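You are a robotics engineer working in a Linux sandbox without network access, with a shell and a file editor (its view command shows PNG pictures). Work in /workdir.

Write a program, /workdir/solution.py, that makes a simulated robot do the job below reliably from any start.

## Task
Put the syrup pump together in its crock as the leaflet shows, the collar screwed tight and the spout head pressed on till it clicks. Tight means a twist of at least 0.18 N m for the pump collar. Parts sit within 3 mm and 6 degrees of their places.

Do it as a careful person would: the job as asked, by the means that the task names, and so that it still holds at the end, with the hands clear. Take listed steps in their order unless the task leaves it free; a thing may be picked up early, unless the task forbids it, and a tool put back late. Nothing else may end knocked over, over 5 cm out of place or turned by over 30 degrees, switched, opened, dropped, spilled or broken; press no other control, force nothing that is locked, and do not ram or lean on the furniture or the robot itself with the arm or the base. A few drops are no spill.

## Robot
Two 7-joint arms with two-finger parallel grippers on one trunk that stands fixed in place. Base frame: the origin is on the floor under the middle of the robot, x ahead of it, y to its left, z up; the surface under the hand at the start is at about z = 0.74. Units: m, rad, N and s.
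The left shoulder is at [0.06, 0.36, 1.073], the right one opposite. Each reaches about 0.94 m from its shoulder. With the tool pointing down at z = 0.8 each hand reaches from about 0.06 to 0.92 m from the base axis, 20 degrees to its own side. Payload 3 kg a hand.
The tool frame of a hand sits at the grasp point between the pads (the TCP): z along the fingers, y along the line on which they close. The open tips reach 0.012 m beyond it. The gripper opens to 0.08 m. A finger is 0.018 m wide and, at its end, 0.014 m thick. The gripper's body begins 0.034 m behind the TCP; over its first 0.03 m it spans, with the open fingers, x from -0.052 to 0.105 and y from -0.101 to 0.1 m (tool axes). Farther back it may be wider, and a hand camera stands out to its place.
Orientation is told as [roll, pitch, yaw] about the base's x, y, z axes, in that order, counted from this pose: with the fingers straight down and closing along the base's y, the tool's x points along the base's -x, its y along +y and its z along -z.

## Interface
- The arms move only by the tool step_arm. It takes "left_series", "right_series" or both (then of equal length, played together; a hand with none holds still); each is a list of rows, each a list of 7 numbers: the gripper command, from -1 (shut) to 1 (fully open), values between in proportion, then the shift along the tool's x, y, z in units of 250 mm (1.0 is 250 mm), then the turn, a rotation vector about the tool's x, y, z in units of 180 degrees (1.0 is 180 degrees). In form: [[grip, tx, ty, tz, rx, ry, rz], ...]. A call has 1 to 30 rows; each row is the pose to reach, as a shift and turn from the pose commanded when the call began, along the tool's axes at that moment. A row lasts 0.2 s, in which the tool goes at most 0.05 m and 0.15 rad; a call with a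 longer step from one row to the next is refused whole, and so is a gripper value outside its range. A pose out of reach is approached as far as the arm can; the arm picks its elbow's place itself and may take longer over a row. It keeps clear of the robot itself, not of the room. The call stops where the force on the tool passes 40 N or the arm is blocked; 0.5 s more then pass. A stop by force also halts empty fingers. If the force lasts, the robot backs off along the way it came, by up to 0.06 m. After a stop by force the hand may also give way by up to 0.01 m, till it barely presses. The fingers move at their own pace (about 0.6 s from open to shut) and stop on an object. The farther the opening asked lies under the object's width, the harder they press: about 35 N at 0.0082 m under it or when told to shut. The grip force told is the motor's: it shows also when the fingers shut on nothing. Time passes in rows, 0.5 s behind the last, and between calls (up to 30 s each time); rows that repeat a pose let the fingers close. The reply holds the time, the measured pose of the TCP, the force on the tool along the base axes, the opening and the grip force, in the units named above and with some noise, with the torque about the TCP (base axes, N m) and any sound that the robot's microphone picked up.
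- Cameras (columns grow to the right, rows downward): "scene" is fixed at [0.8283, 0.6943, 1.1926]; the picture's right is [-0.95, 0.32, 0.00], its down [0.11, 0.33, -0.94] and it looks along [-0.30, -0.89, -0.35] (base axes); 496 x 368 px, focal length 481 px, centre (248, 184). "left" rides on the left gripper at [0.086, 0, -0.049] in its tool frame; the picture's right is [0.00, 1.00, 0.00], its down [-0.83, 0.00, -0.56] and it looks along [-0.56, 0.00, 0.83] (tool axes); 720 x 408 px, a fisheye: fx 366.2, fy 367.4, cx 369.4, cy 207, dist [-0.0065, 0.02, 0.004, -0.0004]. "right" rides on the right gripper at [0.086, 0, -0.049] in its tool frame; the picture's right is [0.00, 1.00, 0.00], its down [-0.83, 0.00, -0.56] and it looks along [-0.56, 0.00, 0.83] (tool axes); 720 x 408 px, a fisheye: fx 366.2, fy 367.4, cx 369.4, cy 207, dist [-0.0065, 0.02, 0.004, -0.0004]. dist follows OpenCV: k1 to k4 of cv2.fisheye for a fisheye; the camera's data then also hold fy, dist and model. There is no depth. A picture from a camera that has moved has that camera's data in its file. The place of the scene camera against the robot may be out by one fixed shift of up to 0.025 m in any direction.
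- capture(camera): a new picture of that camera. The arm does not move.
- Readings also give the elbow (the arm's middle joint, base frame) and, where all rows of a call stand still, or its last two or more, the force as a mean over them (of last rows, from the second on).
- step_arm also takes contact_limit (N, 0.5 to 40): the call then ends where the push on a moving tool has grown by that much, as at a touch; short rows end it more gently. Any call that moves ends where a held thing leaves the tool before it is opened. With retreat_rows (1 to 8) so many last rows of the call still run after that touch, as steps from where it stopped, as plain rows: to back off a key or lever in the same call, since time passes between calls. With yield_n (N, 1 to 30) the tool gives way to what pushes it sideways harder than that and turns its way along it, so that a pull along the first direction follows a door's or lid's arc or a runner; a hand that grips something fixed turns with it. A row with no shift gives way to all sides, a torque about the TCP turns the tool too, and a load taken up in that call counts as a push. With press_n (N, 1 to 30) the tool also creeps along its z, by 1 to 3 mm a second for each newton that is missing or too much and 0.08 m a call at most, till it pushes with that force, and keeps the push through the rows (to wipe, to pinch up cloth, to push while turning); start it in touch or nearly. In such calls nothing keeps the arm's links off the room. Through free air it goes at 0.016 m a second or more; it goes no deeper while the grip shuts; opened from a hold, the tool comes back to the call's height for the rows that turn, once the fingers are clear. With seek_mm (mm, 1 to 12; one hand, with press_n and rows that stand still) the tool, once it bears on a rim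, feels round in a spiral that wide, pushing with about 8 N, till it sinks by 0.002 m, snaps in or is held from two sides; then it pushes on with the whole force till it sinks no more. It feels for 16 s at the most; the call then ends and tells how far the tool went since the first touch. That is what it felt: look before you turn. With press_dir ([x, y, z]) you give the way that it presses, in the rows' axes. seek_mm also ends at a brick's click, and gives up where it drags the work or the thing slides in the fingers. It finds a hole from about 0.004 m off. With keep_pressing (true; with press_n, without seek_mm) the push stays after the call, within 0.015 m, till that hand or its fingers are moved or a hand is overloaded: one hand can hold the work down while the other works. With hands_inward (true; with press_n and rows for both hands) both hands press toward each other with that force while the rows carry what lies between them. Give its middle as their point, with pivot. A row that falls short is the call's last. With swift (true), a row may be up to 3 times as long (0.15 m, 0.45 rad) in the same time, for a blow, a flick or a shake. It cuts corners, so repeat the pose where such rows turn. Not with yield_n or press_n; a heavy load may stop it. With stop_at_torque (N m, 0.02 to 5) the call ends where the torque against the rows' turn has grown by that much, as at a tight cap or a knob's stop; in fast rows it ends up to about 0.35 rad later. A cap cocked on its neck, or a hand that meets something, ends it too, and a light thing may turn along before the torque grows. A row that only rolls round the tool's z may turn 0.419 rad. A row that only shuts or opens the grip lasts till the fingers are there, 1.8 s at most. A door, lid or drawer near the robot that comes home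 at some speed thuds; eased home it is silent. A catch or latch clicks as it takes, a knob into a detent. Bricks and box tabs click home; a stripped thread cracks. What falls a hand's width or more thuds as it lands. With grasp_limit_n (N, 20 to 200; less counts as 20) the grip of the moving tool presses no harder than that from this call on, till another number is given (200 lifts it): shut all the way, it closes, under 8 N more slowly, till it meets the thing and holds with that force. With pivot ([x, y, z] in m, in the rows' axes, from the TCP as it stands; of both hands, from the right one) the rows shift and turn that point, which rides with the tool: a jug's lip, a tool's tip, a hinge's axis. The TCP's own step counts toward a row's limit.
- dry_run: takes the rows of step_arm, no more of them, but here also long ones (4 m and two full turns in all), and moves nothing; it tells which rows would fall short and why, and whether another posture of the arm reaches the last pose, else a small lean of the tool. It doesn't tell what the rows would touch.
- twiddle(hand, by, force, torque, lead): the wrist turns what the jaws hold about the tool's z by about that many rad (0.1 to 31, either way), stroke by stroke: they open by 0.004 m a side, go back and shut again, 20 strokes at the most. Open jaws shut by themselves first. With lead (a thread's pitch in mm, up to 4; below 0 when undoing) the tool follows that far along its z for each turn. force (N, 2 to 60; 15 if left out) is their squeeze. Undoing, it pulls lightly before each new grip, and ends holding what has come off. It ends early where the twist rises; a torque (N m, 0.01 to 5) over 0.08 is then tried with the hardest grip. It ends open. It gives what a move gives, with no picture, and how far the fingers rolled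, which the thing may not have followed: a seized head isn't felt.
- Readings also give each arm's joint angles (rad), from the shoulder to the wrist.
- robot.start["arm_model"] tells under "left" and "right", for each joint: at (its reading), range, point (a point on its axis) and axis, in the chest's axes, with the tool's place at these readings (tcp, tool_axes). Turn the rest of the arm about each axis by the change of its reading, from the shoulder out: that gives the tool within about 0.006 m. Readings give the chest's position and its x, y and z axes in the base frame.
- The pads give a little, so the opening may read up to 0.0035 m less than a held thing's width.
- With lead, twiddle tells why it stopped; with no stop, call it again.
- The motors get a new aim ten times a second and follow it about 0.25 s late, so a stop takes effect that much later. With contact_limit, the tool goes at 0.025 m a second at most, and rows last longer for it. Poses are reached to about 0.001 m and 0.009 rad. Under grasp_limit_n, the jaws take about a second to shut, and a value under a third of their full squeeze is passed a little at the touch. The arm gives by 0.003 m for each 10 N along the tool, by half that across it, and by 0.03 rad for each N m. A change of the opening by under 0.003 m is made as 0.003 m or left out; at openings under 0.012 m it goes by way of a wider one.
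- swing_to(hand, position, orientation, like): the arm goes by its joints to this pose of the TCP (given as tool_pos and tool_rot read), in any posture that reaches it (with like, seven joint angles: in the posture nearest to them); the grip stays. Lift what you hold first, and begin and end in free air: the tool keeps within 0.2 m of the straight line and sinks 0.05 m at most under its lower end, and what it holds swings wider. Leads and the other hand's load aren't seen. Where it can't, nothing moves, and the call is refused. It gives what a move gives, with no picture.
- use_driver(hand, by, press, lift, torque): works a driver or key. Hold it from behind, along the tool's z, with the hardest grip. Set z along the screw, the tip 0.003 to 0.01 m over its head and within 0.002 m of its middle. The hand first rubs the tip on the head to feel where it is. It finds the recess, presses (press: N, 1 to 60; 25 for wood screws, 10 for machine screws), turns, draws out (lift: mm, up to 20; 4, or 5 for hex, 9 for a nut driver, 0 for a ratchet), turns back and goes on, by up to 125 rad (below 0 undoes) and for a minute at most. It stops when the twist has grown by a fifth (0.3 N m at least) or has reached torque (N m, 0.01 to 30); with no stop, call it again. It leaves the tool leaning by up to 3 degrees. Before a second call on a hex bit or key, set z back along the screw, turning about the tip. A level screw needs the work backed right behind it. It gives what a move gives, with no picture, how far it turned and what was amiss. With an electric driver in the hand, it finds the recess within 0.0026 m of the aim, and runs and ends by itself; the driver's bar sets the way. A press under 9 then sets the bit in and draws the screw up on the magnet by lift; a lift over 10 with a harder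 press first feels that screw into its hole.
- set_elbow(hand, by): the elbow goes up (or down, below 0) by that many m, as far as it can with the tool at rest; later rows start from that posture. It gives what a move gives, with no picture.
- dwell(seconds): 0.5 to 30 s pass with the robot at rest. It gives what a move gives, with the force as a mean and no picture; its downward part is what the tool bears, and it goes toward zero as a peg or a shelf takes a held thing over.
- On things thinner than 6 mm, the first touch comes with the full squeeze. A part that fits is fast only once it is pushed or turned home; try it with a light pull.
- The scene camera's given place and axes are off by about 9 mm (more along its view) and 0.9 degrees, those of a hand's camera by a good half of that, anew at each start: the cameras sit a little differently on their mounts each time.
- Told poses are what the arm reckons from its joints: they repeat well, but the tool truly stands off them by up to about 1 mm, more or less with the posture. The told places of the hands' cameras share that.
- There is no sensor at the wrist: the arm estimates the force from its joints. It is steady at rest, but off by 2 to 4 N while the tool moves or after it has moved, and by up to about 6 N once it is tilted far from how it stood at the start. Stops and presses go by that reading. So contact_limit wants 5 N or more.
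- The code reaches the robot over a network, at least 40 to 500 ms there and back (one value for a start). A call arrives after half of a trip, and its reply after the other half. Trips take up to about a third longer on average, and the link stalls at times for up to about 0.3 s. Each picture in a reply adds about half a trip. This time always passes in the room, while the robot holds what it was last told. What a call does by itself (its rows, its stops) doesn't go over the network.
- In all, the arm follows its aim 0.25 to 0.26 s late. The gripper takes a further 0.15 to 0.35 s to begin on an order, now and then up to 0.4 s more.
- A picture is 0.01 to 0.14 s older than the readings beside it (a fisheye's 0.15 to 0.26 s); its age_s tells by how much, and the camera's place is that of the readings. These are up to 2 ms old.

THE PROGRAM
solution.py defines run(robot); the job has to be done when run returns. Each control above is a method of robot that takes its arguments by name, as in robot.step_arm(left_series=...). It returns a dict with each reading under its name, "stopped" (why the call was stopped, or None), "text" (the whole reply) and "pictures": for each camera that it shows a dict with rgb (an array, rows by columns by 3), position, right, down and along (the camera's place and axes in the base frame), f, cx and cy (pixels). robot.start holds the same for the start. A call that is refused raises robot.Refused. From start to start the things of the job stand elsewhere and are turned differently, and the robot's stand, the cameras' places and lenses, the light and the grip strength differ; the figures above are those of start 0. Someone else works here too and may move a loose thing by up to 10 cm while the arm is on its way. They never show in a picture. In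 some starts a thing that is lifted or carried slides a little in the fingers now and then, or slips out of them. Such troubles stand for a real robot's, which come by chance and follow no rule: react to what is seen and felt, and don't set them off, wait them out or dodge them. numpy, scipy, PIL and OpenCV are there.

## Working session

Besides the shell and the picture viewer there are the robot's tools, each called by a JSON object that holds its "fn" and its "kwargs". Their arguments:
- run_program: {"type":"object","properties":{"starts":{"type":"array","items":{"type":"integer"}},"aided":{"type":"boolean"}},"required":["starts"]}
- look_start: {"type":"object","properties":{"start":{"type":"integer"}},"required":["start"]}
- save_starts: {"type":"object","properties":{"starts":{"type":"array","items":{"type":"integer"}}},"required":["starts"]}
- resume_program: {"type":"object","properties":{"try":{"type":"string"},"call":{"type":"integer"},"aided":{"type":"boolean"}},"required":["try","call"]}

Start 0 reads:
clock: 0.0
left_tool_pos: [0.5122, 0.1317, 1.1261]
left_tool_rot: [0.0, -0.002, 0.002]
left_wrist_force: [0.0, 0.0, 0.0]
left_moment: [0.0, 0.0, 0.0]
left_opening: 0.08
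left_gripper_force: 0.1
left_joint angles: [0.374, -0.162, 0.089, 2.11, 0.016, 1.19, 0.457]
left_elbow: [0.0852, 0.3419, 1.3979]
right_tool_pos: [0.4672, -0.2898, 1.1185]
right_tool_rot: [0.0, 0.0, 0.0]
right_wrist_force: [0.0, 0.0, 0.0]
right_moment: [0.0, 0.0, 0.0]
right_opening: 0.08
right_gripper_force: 0.0
right_joint angles: [0.075, -0.447, 0.084, 2.402, 0.04, 1.185, 0.136]
right_elbow: [-0.0032, -0.3581, 1.3931]
chest position: [-0.0001, 0.0, 1.073]
chest axes: [[1.0, 0.0, 0.0], [0.0, 1.0, 0.0], [0.0, 0.0, 1.0]]
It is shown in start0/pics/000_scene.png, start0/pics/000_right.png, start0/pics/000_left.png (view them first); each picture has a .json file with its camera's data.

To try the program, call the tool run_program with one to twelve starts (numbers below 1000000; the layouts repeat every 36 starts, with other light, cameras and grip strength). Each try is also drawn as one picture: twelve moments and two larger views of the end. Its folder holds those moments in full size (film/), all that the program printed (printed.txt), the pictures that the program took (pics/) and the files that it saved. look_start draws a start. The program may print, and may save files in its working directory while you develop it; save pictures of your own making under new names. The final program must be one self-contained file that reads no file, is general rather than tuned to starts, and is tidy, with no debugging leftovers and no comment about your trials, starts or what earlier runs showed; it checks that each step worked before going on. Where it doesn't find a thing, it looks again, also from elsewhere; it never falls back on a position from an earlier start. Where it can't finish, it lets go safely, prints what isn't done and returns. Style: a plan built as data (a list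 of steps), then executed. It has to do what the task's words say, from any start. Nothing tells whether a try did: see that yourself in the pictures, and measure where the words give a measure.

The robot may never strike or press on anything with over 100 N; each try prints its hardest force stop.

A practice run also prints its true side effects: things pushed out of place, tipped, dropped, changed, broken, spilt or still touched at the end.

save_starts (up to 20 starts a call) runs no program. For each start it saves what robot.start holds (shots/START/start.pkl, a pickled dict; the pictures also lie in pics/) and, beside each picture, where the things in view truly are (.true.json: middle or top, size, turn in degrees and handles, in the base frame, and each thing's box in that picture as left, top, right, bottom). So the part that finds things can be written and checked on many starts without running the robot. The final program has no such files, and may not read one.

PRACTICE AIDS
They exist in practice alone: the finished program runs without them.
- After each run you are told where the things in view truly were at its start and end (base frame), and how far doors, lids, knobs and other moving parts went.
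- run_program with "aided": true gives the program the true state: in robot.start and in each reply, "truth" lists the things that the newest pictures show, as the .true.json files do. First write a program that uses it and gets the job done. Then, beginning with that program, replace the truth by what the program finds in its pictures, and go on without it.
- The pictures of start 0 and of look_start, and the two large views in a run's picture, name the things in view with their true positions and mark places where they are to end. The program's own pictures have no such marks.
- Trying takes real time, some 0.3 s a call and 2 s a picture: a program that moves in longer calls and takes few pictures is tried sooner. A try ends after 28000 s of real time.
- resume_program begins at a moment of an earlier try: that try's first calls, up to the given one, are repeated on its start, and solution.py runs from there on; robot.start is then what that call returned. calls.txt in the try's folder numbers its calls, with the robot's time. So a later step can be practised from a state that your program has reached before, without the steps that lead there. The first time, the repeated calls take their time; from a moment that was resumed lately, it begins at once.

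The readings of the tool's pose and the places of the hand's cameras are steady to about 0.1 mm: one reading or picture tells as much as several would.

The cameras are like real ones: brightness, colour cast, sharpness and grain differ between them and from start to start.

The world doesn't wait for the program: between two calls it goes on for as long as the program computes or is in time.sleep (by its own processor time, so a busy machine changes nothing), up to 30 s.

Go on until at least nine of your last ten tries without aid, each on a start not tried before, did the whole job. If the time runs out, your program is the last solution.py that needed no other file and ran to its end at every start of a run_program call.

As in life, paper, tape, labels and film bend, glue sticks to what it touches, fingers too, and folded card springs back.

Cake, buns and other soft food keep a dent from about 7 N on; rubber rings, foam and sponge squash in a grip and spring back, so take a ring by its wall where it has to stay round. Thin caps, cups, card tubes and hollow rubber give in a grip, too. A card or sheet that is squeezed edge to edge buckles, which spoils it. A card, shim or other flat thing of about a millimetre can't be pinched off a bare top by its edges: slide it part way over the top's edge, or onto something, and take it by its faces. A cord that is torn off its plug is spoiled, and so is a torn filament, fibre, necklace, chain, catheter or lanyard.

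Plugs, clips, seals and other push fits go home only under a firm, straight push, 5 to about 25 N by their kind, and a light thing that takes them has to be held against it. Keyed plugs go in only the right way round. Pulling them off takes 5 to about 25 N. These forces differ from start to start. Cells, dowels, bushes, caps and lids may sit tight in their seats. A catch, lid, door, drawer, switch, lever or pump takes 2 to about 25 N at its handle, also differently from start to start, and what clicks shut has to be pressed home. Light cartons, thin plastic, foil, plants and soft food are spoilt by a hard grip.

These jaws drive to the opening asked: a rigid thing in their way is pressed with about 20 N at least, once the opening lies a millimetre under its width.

```bash
cd /workdir; ls -laR . | head -50; cat start0/pics/*.json; nproc; free -g; python3 -c "import cv2, scipy, numpy; print(cv2.__version__, scipy.__version__, numpy.__version__)"
```

```text
.:
total 16
drwxr-xr-x  4 agent agent 4096 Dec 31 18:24 .
drwxr-xr-x 22 root  root  4096 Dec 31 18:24 ..
drwxr-xr-x  2 agent agent 4096 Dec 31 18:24 pics
drwxr-xr-x  3 agent agent 4096 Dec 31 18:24 start0

./pics:
total 8
drwxr-xr-x 2 agent agent 4096 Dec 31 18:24 .
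drwxr-xr-x 4 agent agent 4096 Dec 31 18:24 ..

./start0:
total 12
drwxr-xr-x 3 agent agent 4096 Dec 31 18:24 .
drwxr-xr-x 4 agent agent 4096 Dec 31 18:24 ..
drwxr-xr-x 2 agent agent 4096 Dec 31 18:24 pics

./start0/pics:
total 1200
drwxr-xr-x 2 agent agent   4096 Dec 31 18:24 .
drwxr-xr-x 3 agent agent   4096 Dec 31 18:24 ..
-rw-r--r-- 1 agent agent    269 Jan  1  1970 000_left.json
-rw-r--r-- 1 agent agent 441909 Jan  1  1970 000_left.png
-rw-r--r-- 1 agent agent    269 Jan  1  1970 000_right.json
-rw-r--r-- 1 agent agent 469037 Jan  1  1970 000_right.png
-rw-r--r-- 1 agent agent    197 Jan  1  1970 000_scene.json
-rw-r--r-- 1 agent agent 294577 Jan  1  1970 000_scene.png
{"position": [0.4261, 0.1316, 1.1743], "right": [-0.0016, 1.0, -0.0019], "down": [0.8257, 0.0024, 0.564], "along": [0.564, -0.0007, -0.8257], "f": 366.2, "cx": 369.4, "cy": 207.0, "fy": 367.4, "dist": [-0.0065, 0.02, 0.004, -0.0004], "model": "fisheye", "age_s": 0.226}{"position": [0.3813, -0.2897, 1.1667], "right": [-0.0006, 1.0, -0.0004], "down": [0.8267, 0.0007, 0.5627], "along": [0.5627, -0.0, -0.8267], "f": 366.2, "cx": 369.4, "cy": 207.0, "fy": 367.4, "dist": [-0.0065, 0.02, 0.004, -0.0004], "model": "fisheye", "age_s": 0.187}{"position": [0.8283, 0.6943, 1.1926], "right": [-0.946, 0.3242, 0.0], "down": [0.1142, 0.3332, -0.9359], "along": [-0.3034, -0.8854, -0.3523], "f": 481.0, "cx": 248.0, "cy": 184.0, "age_s": 0.085}2
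               total        used        free      shared  buff/cache   available
Mem:               3           0           3           0           0           3
Swap:              0           0           0
4.12.0 1.16.1 2.3.5
```

View /workdir/start0/pics/000_scene.png

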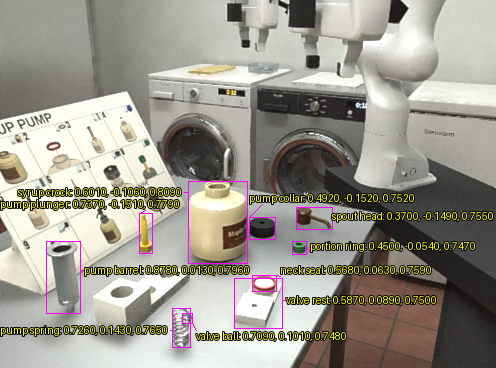

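View /workdir/start0/pics/000_right.png

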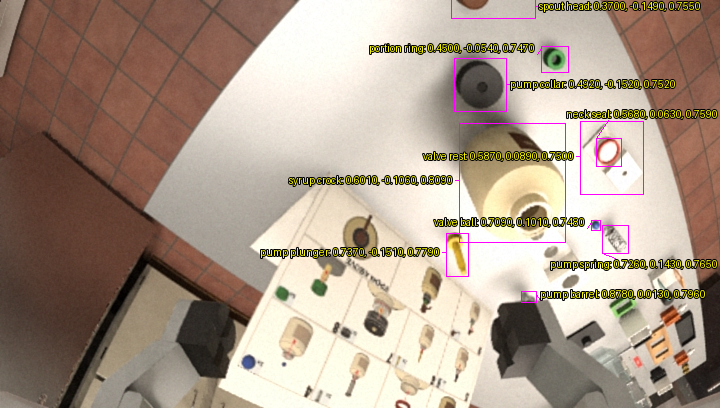

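View /workdir/start0/pics/000_left.png

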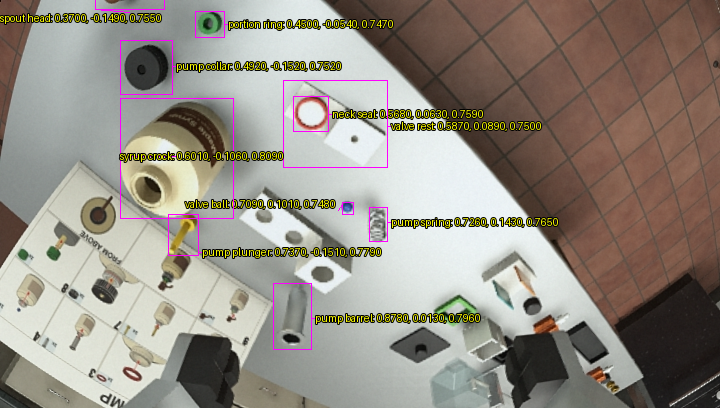

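{"fn": "save_starts", "kwargs": {"starts": [0,1,2,3,4,5,6,7,8,9,10,11,12,13,14,15,16,17,18,19]}}

```text
shots/0: start.pkl, pics/000_scene.true.json, pics/000_right.true.json, pics/000_left.true.json
shots/1: start.pkl, pics/000_scene.true.json, pics/000_right.true.json, pics/000_left.true.json
shots/2: start.pkl, pics/000_scene.true.json, pics/000_right.true.json, pics/000_left.true.json
shots/3: start.pkl, pics/000_scene.true.json, pics/000_right.true.json, pics/000_left.true.json
shots/4: start.pkl, pics/000_scene.true.json, pics/000_right.true.json, pics/000_left.true.json
shots/5: start.pkl, pics/000_scene.true.json, pics/000_right.true.json, pics/000_left.true.json
shots/6: start.pkl, pics/000_scene.true.json, pics/000_right.true.json, pics/000_left.true.json
shots/7: start.pkl, pics/000_scene.true.json, pics/000_right.true.json, pics/000_left.true.json
shots/8: start.pkl, pics/000_scene.true.json, pics/000_right.true.json, pics/000_left.true.json
shots/9: start.pkl, pics/000_scene.true.json, pics/000_right.true.json, pics/000_left.true.json
shots/10: start.pkl, pics/000_scene.true.json, pics/000_right.true.json, pics/000_left.true.json
shots/11: start.pkl, pics/000_scene.true.json, pics/000_right.true.json, pics/000_left.true.json
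shots/12: start.pkl, pics/000_scene.true.json, pics/000_right.true.json, pics/000_left.true.json
shots/13: start.pkl, pics/000_scene.true.json, pics/000_right.true.json, pics/000_left.true.json
shots/14: start.pkl, pics/000_scene.true.json, pics/000_right.true.json, pics/000_left.true.json
shots/15: start.pkl, pics/000_scene.true.json, pics/000_right.true.json, pics/000_left.true.json
shots/16: start.pkl, pics/000_scene.true.json, pics/000_right.true.json, pics/000_left.true.json
shots/17: start.pkl, pics/000_scene.true.json, pics/000_right.true.json, pics/000_left.true.json
shots/18: start.pkl, pics/000_scene.true.json, pics/000_right.true.json, pics/000_left.true.json
shots/19: start.pkl, pics/000_scene.true.json, pics/000_right.true.json, pics/000_left.true.json
```

{"fn": "look_start", "kwargs": {"start": 1}}

```text
clock: 0.0
left_tool_pos: [0.5366, 0.2859, 1.0473]
left_tool_rot: [0.0, 0.0, 0.0]
left_wrist_force: [0.0, 0.0, 0.0]
left_moment: [0.0, 0.0, 0.0]
left_opening: 0.0799
left_gripper_force: 0.1
left_joint angles: [0.089, -0.168, 0.065, 2.325, 0.012, 0.984, 0.143]
left_elbow: [0.0881, 0.3519, 1.3979]
right_tool_pos: [0.5578, -0.2673, 1.0532]
right_tool_rot: [0.0, 0.0, 0.0]
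right_wrist_force: [0.0, 0.0, 0.0]
right_moment: [0.0, 0.0, 0.0]
right_opening: 0.0799
right_gripper_force: 0.2
right_joint angles: [0.105, -0.103, 0.079, 2.238, 0.01, 1.007, 0.176]
right_elbow: [0.108, -0.3479, 1.3959]
chest position: [-0.0001, 0.0001, 1.0729]
chest axes: [[1.0, 0.0, 0.0], [0.0, 1.0, 0.0], [0.0, 0.0, 1.0]]
pictures: runs/002_start1/pics/000_scene.png, runs/002_start1/pics/000_right.png, runs/002_start1/pics/000_left.png
```

```bash
cd /workdir; ls -R shots/0; for c in scene left right; do cat shots/0/pics/000_$c.true.json; echo; done; python3 -c "
import pickle
d=pickle.load(open('shots/0/start.pkl','rb'))
for k,v in d.items():
    if k=='pictures':
        for c,p in v.items(): print(c,{a:(b if a!='rgb' else b.shape) for a,b in p.items()})
    else: print(repr(k),repr(v))
"
```

```text
shots/0:
pics
start.pkl

shots/0/pics:
000_left.json
000_left.png
000_left.true.json
000_right.json
000_right.png
000_right.true.json
000_scene.json
000_scene.png
000_scene.true.json
{"time_s": 0.0, "things": [{"name": "neck seal", "centre": [0.568, 0.063, 0.759], "size": [0.041, 0.041, 0.006], "yaw": -125.0, "tilt": 0, "foot_top_z": [0.756, 0.762], "box": [252, 275, 276, 291]}, {"name": "pump barrel", "centre": [0.878, 0.013, 0.796], "size": [0.045, 0.045, 0.112], "yaw": -125.0, "tilt": 0, "foot_top_z": [0.74, 0.852], "box": [46, 241, 80, 313]}, {"name": "valve ball", "centre": [0.709, 0.101, 0.748], "size": [0.016, 0.016, 0.016], "yaw": 151.0, "tilt": 0, "foot_top_z": [0.74, 0.756], "box": [182, 313, 192, 323]}, {"name": "pump spring", "centre": [0.726, 0.143, 0.765], "size": [0.024, 0.023, 0.05], "yaw": 23.0, "tilt": 0, "foot_top_z": [0.74, 0.79], "box": [172, 308, 190, 347]}, {"name": "pump plunger", "centre": [0.737, -0.151, 0.779], "size": [0.025, 0.025, 0.079],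 "yaw": -150.0, "tilt": 0, "foot_top_z": [0.74, 0.819], "box": [139, 213, 152, 253]}, {"name": "portion ring", "centre": [0.45, -0.054, 0.747], "size": [0.026, 0.026, 0.015], "yaw": 19.0, "tilt": 0, "foot_top_z": [0.74, 0.755], "box": [292, 241, 306, 254]}, {"name": "pump collar", "centre": [0.492, -0.152, 0.752], "size": [0.055, 0.055, 0.024], "yaw": -26.0, "tilt": 0, "foot_top_z": [0.74, 0.764], "box": [249, 217, 275, 239]}, {"name": "spout head", "centre": [0.37, -0.149, 0.755], "size": [0.036, 0.092, 0.031], "yaw": -152.0, "tilt": 0, "foot_top_z": [0.74, 0.771], "box": [296, 207, 332, 229]}, {"name": "valve rest", "centre": [0.587, 0.089, 0.75], "size": [0.12, 0.05, 0.021], "yaw": -125.0, "tilt": 0, "foot_top_z": [0.74, 0.761], "box": [234, 278, 282, 328]}, {"name": "syrup crock", "centre": [0.601, -0.106, 0.809], "size": [0.112, 0.112, 0.138], "yaw": -135.0, "tilt": 0, "foot_top_z": [0.74, 0.878], "box": [188, 181, 247, 263]}]}
{"time_s": 0.0, "things": [{"name": "neck seal", "centre": [0.568, 0.063, 0.759], "size": [0.041, 0.041, 0.006], "yaw": -125.0, "tilt": 0, "foot_top_z": [0.756, 0.762], "box": [293, 96, 328, 131]}, {"name": "pump barrel", "centre": [0.878, 0.013, 0.796], "size": [0.045, 0.045, 0.112], "yaw": -125.0, "tilt": 0, "foot_top_z": [0.74, 0.852], "box": [273, 283, 311, 349]}, {"name": "valve ball", "centre": [0.709, 0.101, 0.748], "size": [0.016, 0.016, 0.016], "yaw": 151.0, "tilt": 0, "foot_top_z": [0.74, 0.756], "box": [342, 202, 353, 214]}, {"name": "pump spring", "centre": [0.726, 0.143, 0.765], "size": [0.024, 0.023, 0.05], "yaw": 23.0, "tilt": 0, "foot_top_z": [0.74, 0.79], "box": [369, 207, 387, 241]}, {"name": "pump plunger", "centre": [0.737, -0.151, 0.779], "size": [0.025, 0.025, 0.079], "yaw": -150.0, "tilt": 0, "foot_top_z": [0.74, 0.819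], "box": [168, 214, 198, 255]}, {"name": "portion ring", "centre": [0.45, -0.054, 0.747], "size": [0.026, 0.026, 0.015], "yaw": 19.0, "tilt": 0, "foot_top_z": [0.74, 0.755], "box": [195, 11, 224, 37]}, {"name": "pump collar", "centre": [0.492, -0.152, 0.752], "size": [0.055, 0.055, 0.024], "yaw": -26.0, "tilt": 0, "foot_top_z": [0.74, 0.764], "box": [120, 40, 172, 94]}, {"name": "spout head", "centre": [0.37, -0.149, 0.755], "size": [0.036, 0.092, 0.031], "yaw": -152.0, "tilt": 0, "foot_top_z": [0.74, 0.771], "box": [95, -54, 164, 9]}, {"name": "valve rest", "centre": [0.587, 0.089, 0.75], "size": [0.12, 0.05, 0.021], "yaw": -125.0, "tilt": 0, "foot_top_z": [0.74, 0.761], "box": [283, 80, 387, 167]}, {"name": "syrup crock", "centre": [0.601, -0.106, 0.809], "size": [0.112, 0.112, 0.138], "yaw": -135.0, "tilt": 0, "foot_top_z": [0.74, 0.878], "box": [120, 98, 233, 218]}]}
{"time_s": 0.0, "things": [{"name": "neck seal", "centre": [0.568, 0.063, 0.759], "size": [0.041, 0.041, 0.006], "yaw": -125.0, "tilt": 0, "foot_top_z": [0.756, 0.762], "box": [596, 138, 621, 166]}, {"name": "pump barrel", "centre": [0.878, 0.013, 0.796], "size": [0.045, 0.045, 0.112], "yaw": -125.0, "tilt": 0, "foot_top_z": [0.74, 0.852], "box": [521, 291, 536, 302]}, {"name": "valve ball", "centre": [0.709, 0.101, 0.748], "size": [0.016, 0.016, 0.016], "yaw": 151.0, "tilt": 0, "foot_top_z": [0.74, 0.756], "box": [591, 220, 600, 230]}, {"name": "pump spring", "centre": [0.726, 0.143, 0.765], "size": [0.024, 0.023, 0.05], "yaw": 23.0, "tilt": 0, "foot_top_z": [0.74, 0.79], "box": [602, 225, 628, 253]}, {"name": "pump plunger", "centre": [0.737, -0.151, 0.779], "size": [0.025, 0.025, 0.079], "yaw": -150.0, "tilt": 0, "foot_top_z": [0.74, 0.819], "box": [446, 233, 468, 276]}, {"name": "portion ring", "centre":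 [0.45, -0.054, 0.747], "size": [0.026, 0.026, 0.015], "yaw": 19.0, "tilt": 0, "foot_top_z": [0.74, 0.755], "box": [541, 46, 568, 72]}, {"name": "pump collar", "centre": [0.492, -0.152, 0.752], "size": [0.055, 0.055, 0.024], "yaw": -26.0, "tilt": 0, "foot_top_z": [0.74, 0.764], "box": [454, 58, 506, 111]}, {"name": "spout head", "centre": [0.37, -0.149, 0.755], "size": [0.036, 0.092, 0.031], "yaw": -152.0, "tilt": 0, "foot_top_z": [0.74, 0.771], "box": [451, -40, 535, 18]}, {"name": "valve rest", "centre": [0.587, 0.089, 0.75], "size": [0.12, 0.05, 0.021], "yaw": -125.0, "tilt": 0, "foot_top_z": [0.74, 0.761], "box": [580, 121, 643, 194]}, {"name": "syrup crock", "centre": [0.601, -0.106, 0.809], "size": [0.112, 0.112, 0.138], "yaw": -135.0, "tilt": 0, "foot_top_z": [0.74, 0.878], "box": [459, 123, 565, 242]}]}
'stopped' None
'text' 'clock: 0.0\nleft_tool_pos: [0.5122, 0.1317, 1.1261]\nleft_tool_rot: [0.0, -0.002, 0.002]\nleft_wrist_force: [0.0, 0.0, 0.0]\nleft_moment: [0.0, 0.0, 0.0]\nleft_opening: 0.08\nleft_gripper_force: 0.1\nleft_joint angles: [0.374, -0.162, 0.089, 2.11, 0.016, 1.19, 0.457]\nleft_elbow: [0.0852, 0.3419, 1.3979]\nright_tool_pos: [0.4672, -0.2898, 1.1185]\nright_tool_rot: [0.0, 0.0, 0.0]\nright_wrist_force: [0.0, 0.0, 0.0]\nright_moment: [0.0, 0.0, 0.0]\nright_opening: 0.08\nright_gripper_force: 0.0\nright_joint angles: [0.075, -0.447, 0.084, 2.402, 0.04, 1.185, 0.136]\nright_elbow: [-0.0032, -0.3581, 1.3931]\nchest position: [-0.0001, 0.0, 1.073]\nchest axes: [[1.0, 0.0, 0.0], [0.0, 1.0, 0.0], [0.0, 0.0, 1.0]]'
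'clock' 0.0
'left_tool_pos' [0.5122, 0.1317, 1.1261]
'left_tool_rot' [0.0, -0.002, 0.002]
'left_wrist_force' [0.0, 0.0, 0.0]
'left_moment' [0.0, 0.0, 0.0]
'left_opening' 0.08
'left_gripper_force' 0.1
'left_joint angles' [0.374, -0.162, 0.089, 2.11, 0.016, 1.19, 0.457]
'left_elbow' [0.0852, 0.3419, 1.3979]
'right_tool_pos' [0.4672, -0.2898, 1.1185]
'right_tool_rot' [0.0, 0.0, 0.0]
'right_wrist_force' [0.0, 0.0, 0.0]
'right_moment' [0.0, 0.0, 0.0]
'right_opening' 0.08
'right_gripper_force' 0.0
'right_joint angles' [0.075, -0.447, 0.084, 2.402, 0.04, 1.185, 0.136]
'right_elbow' [-0.0032, -0.3581, 1.3931]
'chest position' [-0.0001, 0.0, 1.073]
'chest axes' [[1.0, 0.0, 0.0], [0.0, 1.0, 0.0], [0.0, 0.0, 1.0]]
scene {'position': array([0.8283, 0.6943, 1.1926]), 'right': array([-0.946 ,  0.3242,  0.    ]), 'down': array([ 0.1142,  0.3332, -0.9359]), 'along': array([-0.3034, -0.8854, -0.3523]), 'f': 481.0, 'cx': 248.0, 'cy': 184.0, 'age_s': 0.085, 'rgb': (368, 496, 3)}
right {'position': array([ 0.3813, -0.2897,  1.1667]), 'right': array([-6.e-04,  1.e+00, -4.e-04]), 'down': array([8.267e-01, 7.000e-04, 5.627e-01]), 'along': array([ 0.5627, -0.    , -0.8267]), 'f': 366.2, 'cx': 369.4, 'cy': 207.0, 'fy': 367.4, 'dist': array([-0.0065,  0.02  ,  0.004 , -0.0004]), 'model': 'fisheye', 'age_s': 0.187, 'rgb': (408, 720, 3)}
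left {'position': array([0.4261, 0.1316, 1.1743]), 'right': array([-0.0016,  1.    , -0.0019]), 'down': array([0.8257, 0.0024, 0.564 ]), 'along': array([ 5.640e-01, -7.000e-04, -8.257e-01]), 'f': 366.2, 'cx': 369.4, 'cy': 207.0, 'fy': 367.4, 'dist': array([-0.0065,  0.02  ,  0.004 , -0.0004]), 'model': 'fisheye', 'age_s': 0.226, 'rgb': (408, 720, 3)}
'arm_model' {'left': {'at': [0.37402, -0.16162, 0.08849, 2.10993, 0.01518, 1.19084, 0.45728], 'range': [[-2.86234, 2.86234], [-1.72788, 1.72788], [-2.86234, 2.86234], [0.10472, 3.03687], [-2.86234, 2.86234], [-0.57596, 3.12414], [-3.64774, 2.07694]], 'point': [[0.06, 0.36, 0.0], [0.06, 0.36, 0.0], [0.0126, 0.3786, 0.3119], [0.0855, 0.3422, 0.3251], [0.4327, 0.1706, 0.26], [0.4327, 0.1706, 0.26], [0.5119, 0.1318, 0.1532]], 'axis': [[0.0, 0.0, -1.0], [0.3654, 0.9309, 0.0], [0.1499, -0.0588, -0.987], [0.4451, 0.8954, 0.0142], [-0.8345, 0.409, 0.3691], [0.4401, 0.8979, 0.0], [-0.0018, 0.0008, 1.0]], 'slides': [False, False, False, False, False, False, False], 'tcp': [0.5121, 0.1317, 0.0532], 'tool_axes': [[-1.0, -0.0015, -0.0018], [-0.0015, 1.0, -0.0008], [0.0018, -0.0008, -1.0]]}, 'right': {'at': [0.07592, -0.44698, 0.08378, 2.40175, 0.03962, 1.18543, 0.13596], 'range': [[-2.86234, 2.86234], [-1.72788, 1.72788], [-2.86234, 2.86234], [0.10472, 3.03687], [-2.86234, 2.86234], [-0.57596, 3.12414], [-3.64774, 2.07694]], 'point': [[0.06, -0.36, 0.0], [0.06, -0.36, 0.0], [-0.0762, -0.3704, 0.285], [-0.0028, -0.3578, 0.3205], [0.38, -0.3019, 0.2526], [0.38, -0.3019, 0.2526], [0.4672, -0.2899, 0.1456]], 'axis': [[0.0, 0.0, 1.0], [-0.0758, 0.9971, 0.0], [-0.4309, -0.0328, 0.9018], [-0.1508, 0.9879, -0.0362], [0.9181, 0.1264, -0.3758], [-0.1362, 0.9907, 0.0005], [0.0001, 0.0005, -1.0]], 'slides': [False, False, False, False, False, False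, False], 'tcp': [0.4672, -0.2898, 0.0456], 'tool_axes': [[-1.0, -0.0006, -0.0001], [-0.0006, 1.0, 0.0005], [0.0001, 0.0005, -1.0]]}}
```

{"fn": "save_starts", "kwargs": {"starts": [20,21,22,23,24,25,26,27,28,29,30,31,32,33,34,35]}}

```text
shots/20: start.pkl, pics/000_scene.true.json, pics/000_right.true.json, pics/000_left.true.json
shots/21: start.pkl, pics/000_scene.true.json, pics/000_right.true.json, pics/000_left.true.json
shots/22: start.pkl, pics/000_scene.true.json, pics/000_right.true.json, pics/000_left.true.json
shots/23: start.pkl, pics/000_scene.true.json, pics/000_right.true.json, pics/000_left.true.json
shots/24: start.pkl, pics/000_scene.true.json, pics/000_right.true.json, pics/000_left.true.json
shots/25: start.pkl, pics/000_scene.true.json, pics/000_right.true.json, pics/000_left.true.json
shots/26: start.pkl, pics/000_scene.true.json, pics/000_right.true.json, pics/000_left.true.json
shots/27: start.pkl, pics/000_scene.true.json, pics/000_right.true.json, pics/000_left.true.json
shots/28: start.pkl, pics/000_scene.true.json, pics/000_right.true.json, pics/000_left.true.json
shots/29: start.pkl, pics/000_scene.true.json, pics/000_right.true.json, pics/000_left.true.json
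shots/30: start.pkl, pics/000_scene.true.json, pics/000_right.true.json, pics/000_left.true.json
shots/31: start.pkl, pics/000_scene.true.json, pics/000_right.true.json, pics/000_left.true.json
shots/32: start.pkl, pics/000_scene.true.json, pics/000_right.true.json, pics/000_left.true.json
shots/33: start.pkl, pics/000_scene.true.json, pics/000_right.true.json, pics/000_left.true.json
shots/34: start.pkl, pics/000_scene.true.json, pics/000_right.true.json, pics/000_left.true.json
shots/35: start.pkl, pics/000_scene.true.json, pics/000_right.true.json, pics/000_left.true.json
```

View /workdir/runs/002_start1/pics/000_scene.png

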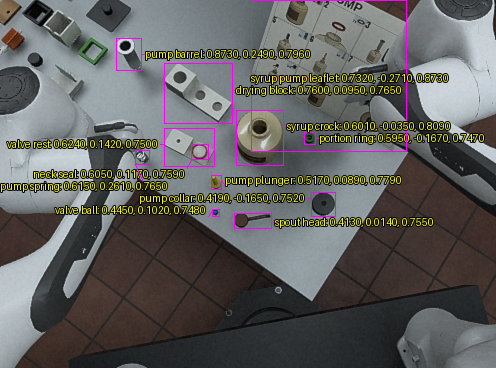

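```bash
cd /workdir; cat > tab.py <<'E'
import json,pickle,numpy as np
def truth(s):
    T={}
    for c in ['scene','left','right']:
        for t in json.load(open(f'shots/{s}/pics/000_{c}.true.json'))['things']:
            T[t['name']]=t
    return T
if __name__=='__main__':
  names=set()
  for s in range(36):
    T=truth(s); names|=set(T)
  for n in sorted(names):
    print('==',n)
    for s in range(36):
        t=truth(s).get(n)
        if t: print(s,t['centre'],t['size'],t['yaw'],t['tilt'],t['foot_top_z'],{k:v for k,v in t.items() if k not in('name','centre','size','yaw','tilt','foot_top_z','box')} or '')
E
python3 tab.py > tab.txt; grep == tab.txt; awk '/^==/{c=0} {c++; if(c<=7)print}' tab.txt
python3 - <<'E'
from PIL import Image
import pickle
for cam,w,h,nc in [('scene',496,368,4),('left',720,408,3)]:
  for k in range(3):
    im=Image.new('RGB',(w*nc,h*(12//nc)))
    for i in range(12):
        d=pickle.load(open(f'/workdir/shots/{k*12+i}/start.pkl','rb'))
        im.paste(Image.fromarray(d['pictures'][cam]['rgb']),((i%nc)*w,(i//nc)*h))
    im.save(f'/workdir/pics/sheet_{cam}{k}.png')
E
```

```text
== card holder
== drying block
== hopper lid
== hopper seal
== neck seal
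== orange granola card
== portion ring
== pump barrel
== pump collar
== pump plunger
== pump spring
== spout head
== syrup crock
== syrup pump leaflet
== teal muesli card
== valve ball
== valve rest
== wheel housing
== card holder
7 [0.44, 0.565, 0.751] [0.068, 0.072, 0.022] -90.0 0 [0.74, 0.762] 
11 [0.49, 0.415, 0.751] [0.068, 0.072, 0.022] -90.0 0 [0.74, 0.762] 
15 [0.852, 0.442, 0.751] [0.068, 0.072, 0.022] -135.0 0 [0.74, 0.762] 
17 [0.44, 0.465, 0.751] [0.068, 0.072, 0.022] -90.0 0 [0.74, 0.762] 
22 [0.852, 0.371, 0.751] [0.068, 0.072, 0.022] -135.0 0 [0.74, 0.762] 
26 [0.852, 0.371, 0.751] [0.068, 0.072, 0.022] -135.0 0 [0.74, 0.762] 
== drying block
1 [0.76, 0.095, 0.765] [0.17, 0.06, 0.05] -135.0 0 [0.74, 0.79] 
2 [0.76, 0.025, 0.765] [0.17, 0.06, 0.05] -135.0 0 [0.74, 0.79] 
4 [0.57, 0.205, 0.765] [0.17, 0.06, 0.05] -90.0 0 [0.74, 0.79] 
5 [0.76, 0.095, 0.765] [0.17, 0.06, 0.05] -135.0 0 [0.74, 0.79] 
6 [0.76, 0.095, 0.765] [0.17, 0.06, 0.05] -135.0 0 [0.74, 0.79] 
7 [0.62, 0.255, 0.765] [0.17, 0.06, 0.05] -90.0 0 [0.74, 0.79] 
== hopper lid
4 [0.626, 0.558, 0.754] [0.091, 0.091, 0.029] -90.0 0 [0.74, 0.769] 
21 [0.576, 0.608, 0.754] [0.091, 0.091, 0.029] -90.0 0 [0.74, 0.769] 
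29 [0.576, 0.508, 0.754] [0.091, 0.091, 0.029] -90.0 0 [0.74, 0.769] 
== hopper seal
4 [0.508, 0.516, 0.747] [0.058, 0.058, 0.015] -90.0 0 [0.74, 0.755] 
7 [0.558, 0.566, 0.747] [0.058, 0.058, 0.015] -90.0 0 [0.74, 0.755] 
11 [0.608, 0.416, 0.747] [0.058, 0.058, 0.015] -90.0 0 [0.74, 0.755] 
17 [0.558, 0.466, 0.747] [0.058, 0.058, 0.015] -90.0 0 [0.74, 0.755] 
21 [0.458, 0.566, 0.747] [0.058, 0.058, 0.015] -90.0 0 [0.74, 0.755] 
22 [0.936, 0.288, 0.747] [0.058, 0.058, 0.015] -135.0 0 [0.74, 0.755] 
== neck seal
0 [0.568, 0.063, 0.759] [0.041, 0.041, 0.006] -125.0 0 [0.756, 0.762] 
1 [0.605, 0.117, 0.759] [0.041, 0.041, 0.006] -128.0 0 [0.756, 0.762] 
2 [0.603, 0.05, 0.759] [0.041, 0.041, 0.006] -126.0 0 [0.756, 0.762] 
3 [0.616, 0.169, 0.759] [0.041, 0.041, 0.006] -154.0 0 [0.756, 0.762] 
4 [0.489, 0.115, 0.759] [0.041, 0.041, 0.006] -79.0 0 [0.756, 0.762] 
5 [0.593, 0.14, 0.759] [0.041, 0.041, 0.006] -158.0 0 [0.756, 0.762] 
== orange granola card
1 [0.837, 0.457, 0.771] [0.053, 0.003, 0.052] -135.0 0 [0.745, 0.797] 
4 [0.368, 0.515, 0.771] [0.053, 0.003, 0.052] -90.0 0 [0.745, 0.797] 
6 [0.837, 0.457, 0.771] [0.053, 0.003, 0.052] -135.0 0 [0.745, 0.797] 
7 [0.418, 0.565, 0.771] [0.053, 0.003, 0.052] -90.0 0 [0.745, 0.797] 
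11 [0.468, 0.415, 0.771] [0.053, 0.003, 0.052] -90.0 0 [0.745, 0.797] 
15 [0.837, 0.457, 0.771] [0.053, 0.003, 0.052] -135.0 0 [0.745, 0.797] 
== portion ring
0 [0.45, -0.054, 0.747] [0.026, 0.026, 0.015] 19.0 0 [0.74, 0.755] 
1 [0.595, -0.167, 0.747] [0.026, 0.026, 0.015] -33.0 0 [0.74, 0.755] 
2 [0.474, -0.003, 0.747] [0.026, 0.026, 0.015] 25.0 0 [0.74, 0.755] 
3 [0.505, 0.093, 0.747] [0.026, 0.026, 0.015] 72.0 0 [0.74, 0.755] 
4 [0.451, -0.214, 0.747] [0.026, 0.026, 0.015] -31.0 0 [0.74, 0.755] 
5 [0.383, -0.103, 0.747] [0.026, 0.026, 0.015] -123.0 0 [0.74, 0.755] 
== pump barrel
0 [0.878, 0.013, 0.796] [0.045, 0.045, 0.112] -125.0 0 [0.74, 0.852] 
1 [0.873, 0.249, 0.796] [0.045, 0.045, 0.112] -23.0 0 [0.74, 0.852] 
2 [0.676, 0.023, 0.796] [0.045, 0.045, 0.112] 145.0 0 [0.74, 0.852] 
3 [0.683, 0.315, 0.796] [0.045, 0.045, 0.112] 83.0 0 [0.74, 0.852] 
4 [0.47, 0.351, 0.796] [0.045, 0.045, 0.112] 50.0 0 [0.74, 0.852] 
5 [0.758, 0.23, 0.796] [0.045, 0.045, 0.112] 86.0 0 [0.74, 0.852] 
== pump collar
0 [0.492, -0.152, 0.752] [0.055, 0.055, 0.024] -26.0 0 [0.74, 0.764] 
1 [0.419, -0.165, 0.752] [0.055, 0.055, 0.024] 34.0 0 [0.74, 0.764] 
2 [0.506, -0.214, 0.752] [0.055, 0.055, 0.024] -141.0 0 [0.74, 0.764] 
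3 [0.532, -0.05, 0.752] [0.055, 0.055, 0.024] 50.0 0 [0.74, 0.764] 
4 [0.428, 0.009, 0.752] [0.055, 0.055, 0.024] -13.0 0 [0.74, 0.764] 
5 [0.429, -0.205, 0.752] [0.055, 0.055, 0.024] 100.0 0 [0.74, 0.764] 
== pump plunger
0 [0.737, -0.151, 0.779] [0.025, 0.025, 0.079] -150.0 0 [0.74, 0.819] 
1 [0.517, 0.089, 0.779] [0.025, 0.025, 0.079] -162.0 0 [0.74, 0.819] 
2 [0.465, -0.075, 0.779] [0.025, 0.025, 0.079] 151.0 0 [0.74, 0.819] 
3 [0.657, -0.103, 0.779] [0.025, 0.025, 0.079] 36.0 0 [0.74, 0.819] 
4 [0.411, 0.086, 0.779] [0.025, 0.025, 0.079] -30.0 0 [0.74, 0.819] 
5 [0.534, 0.092, 0.779] [0.025, 0.025, 0.079] -96.0 0 [0.74, 0.819] 
== pump spring
0 [0.726, 0.143, 0.765] [0.024, 0.023, 0.05] 23.0 0 [0.74, 0.79] 
1 [0.615, 0.261, 0.765] [0.024, 0.023, 0.05] 152.0 0 [0.74, 0.79] 
2 [0.686, 0.242, 0.765] [0.024, 0.023, 0.05] 145.0 0 [0.74, 0.79] 
3 [0.715, 0.128, 0.765] [0.024, 0.023, 0.05] 67.0 0 [0.74, 0.79] 
4 [0.581, -0.089, 0.765] [0.024, 0.023, 0.05] 151.0 0 [0.74, 0.79] 
5 [0.802, -0.063, 0.765] [0.024, 0.023, 0.05] -24.0 0 [0.74, 0.79] 
== spout head
0 [0.37, -0.149, 0.755] [0.036, 0.092, 0.031] -152.0 0 [0.74, 0.771] 
1 [0.413, 0.014, 0.755] [0.036, 0.092, 0.031] 1.0 0 [0.74, 0.771] 
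2 [0.345, -0.137, 0.755] [0.036, 0.092, 0.031] 62.0 0 [0.74, 0.771] 
3 [0.424, -0.004, 0.755] [0.036, 0.092, 0.031] -109.0 0 [0.74, 0.771] 
4 [0.544, -0.242, 0.755] [0.036, 0.092, 0.031] -88.0 0 [0.74, 0.771] 
5 [0.436, 0.063, 0.755] [0.036, 0.092, 0.031] -97.0 0 [0.74, 0.771] 
== syrup crock
0 [0.601, -0.106, 0.809] [0.112, 0.112, 0.138] -135.0 0 [0.74, 0.878] 
1 [0.601, -0.035, 0.809] [0.112, 0.112, 0.138] -135.0 0 [0.74, 0.878] 
2 [0.601, -0.106, 0.809] [0.112, 0.112, 0.138] -135.0 0 [0.74, 0.878] 
3 [0.672, 0.035, 0.809] [0.112, 0.112, 0.138] -135.0 0 [0.74, 0.878] 
4 [0.55, 0.0, 0.809] [0.112, 0.112, 0.138] -90.0 0 [0.74, 0.878] 
5 [0.601, -0.035, 0.809] [0.112, 0.112, 0.138] -135.0 0 [0.74, 0.878] 
== syrup pump leaflet
1 [0.732, -0.271, 0.873] [0.42, 0.193, 0.265] -130.0 0 [0.74, 1.005] 
2 [0.838, -0.32, 0.873] [0.42, 0.193, 0.265] -140.0 0 [0.74, 1.005] 
3 [0.818, -0.229, 0.873] [0.42, 0.193, 0.265] -123.0 0 [0.74, 1.005] 
4 [0.854, 0.028, 0.873] [0.42, 0.193, 0.265] -83.0 0 [0.74, 1.005] 
5 [0.82, -0.257, 0.873] [0.42, 0.193, 0.265] -130.0 0 [0.74, 1.005] 
6 [0.875, -0.19, 0.873] [0.42, 0.193, 0.265] -135.0 0 [0.74, 1.005] 
== teal muesli card
4 [0.412, 0.515, 0.771] [0.053, 0.003, 0.052] -90.0 0 [0.745, 0.797] 
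7 [0.462, 0.565, 0.771] [0.053, 0.003, 0.052] -90.0 0 [0.745, 0.797] 
11 [0.512, 0.415, 0.771] [0.053, 0.003, 0.052] -90.0 0 [0.745, 0.797] 
15 [0.868, 0.426, 0.771] [0.053, 0.003, 0.052] -135.0 0 [0.745, 0.797] 
17 [0.462, 0.465, 0.771] [0.053, 0.003, 0.052] -90.0 0 [0.745, 0.797] 
21 [0.362, 0.565, 0.771] [0.053, 0.003, 0.052] -90.0 0 [0.745, 0.797] 
== valve ball
0 [0.709, 0.101, 0.748] [0.016, 0.016, 0.016] 151.0 0 [0.74, 0.756] 
1 [0.445, 0.102, 0.748] [0.016, 0.016, 0.016] -41.0 0 [0.74, 0.756] 
2 [0.861, 0.131, 0.748] [0.016, 0.016, 0.016] -150.0 0 [0.74, 0.756] 
3 [0.868, 0.289, 0.748] [0.016, 0.016, 0.016] -52.0 0 [0.74, 0.756] 
4 [0.524, -0.119, 0.748] [0.016, 0.016, 0.016] -144.0 0 [0.74, 0.756] 
5 [0.675, -0.078, 0.748] [0.016, 0.016, 0.016] 60.0 0 [0.74, 0.756] 
== valve rest
0 [0.587, 0.089, 0.75] [0.12, 0.05, 0.021] -125.0 0 [0.74, 0.761] 
1 [0.624, 0.142, 0.75] [0.12, 0.05, 0.021] -128.0 0 [0.74, 0.761] 
2 [0.622, 0.076, 0.75] [0.12, 0.05, 0.021] -126.0 0 [0.74, 0.761] 
3 [0.645, 0.183, 0.75] [0.12, 0.05, 0.021] -154.0 0 [0.74, 0.761] 
4 [0.483, 0.146, 0.75] [0.12, 0.05, 0.021] -79.0 0 [0.74, 0.761] 
5 [0.623, 0.152, 0.75] [0.12, 0.05, 0.021] -158.0 0 [0.74, 0.761] 
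== wheel housing
17 [0.558, 0.558, 0.77] [0.058, 0.058, 0.061] -90.0 0 [0.74, 0.801] 
```

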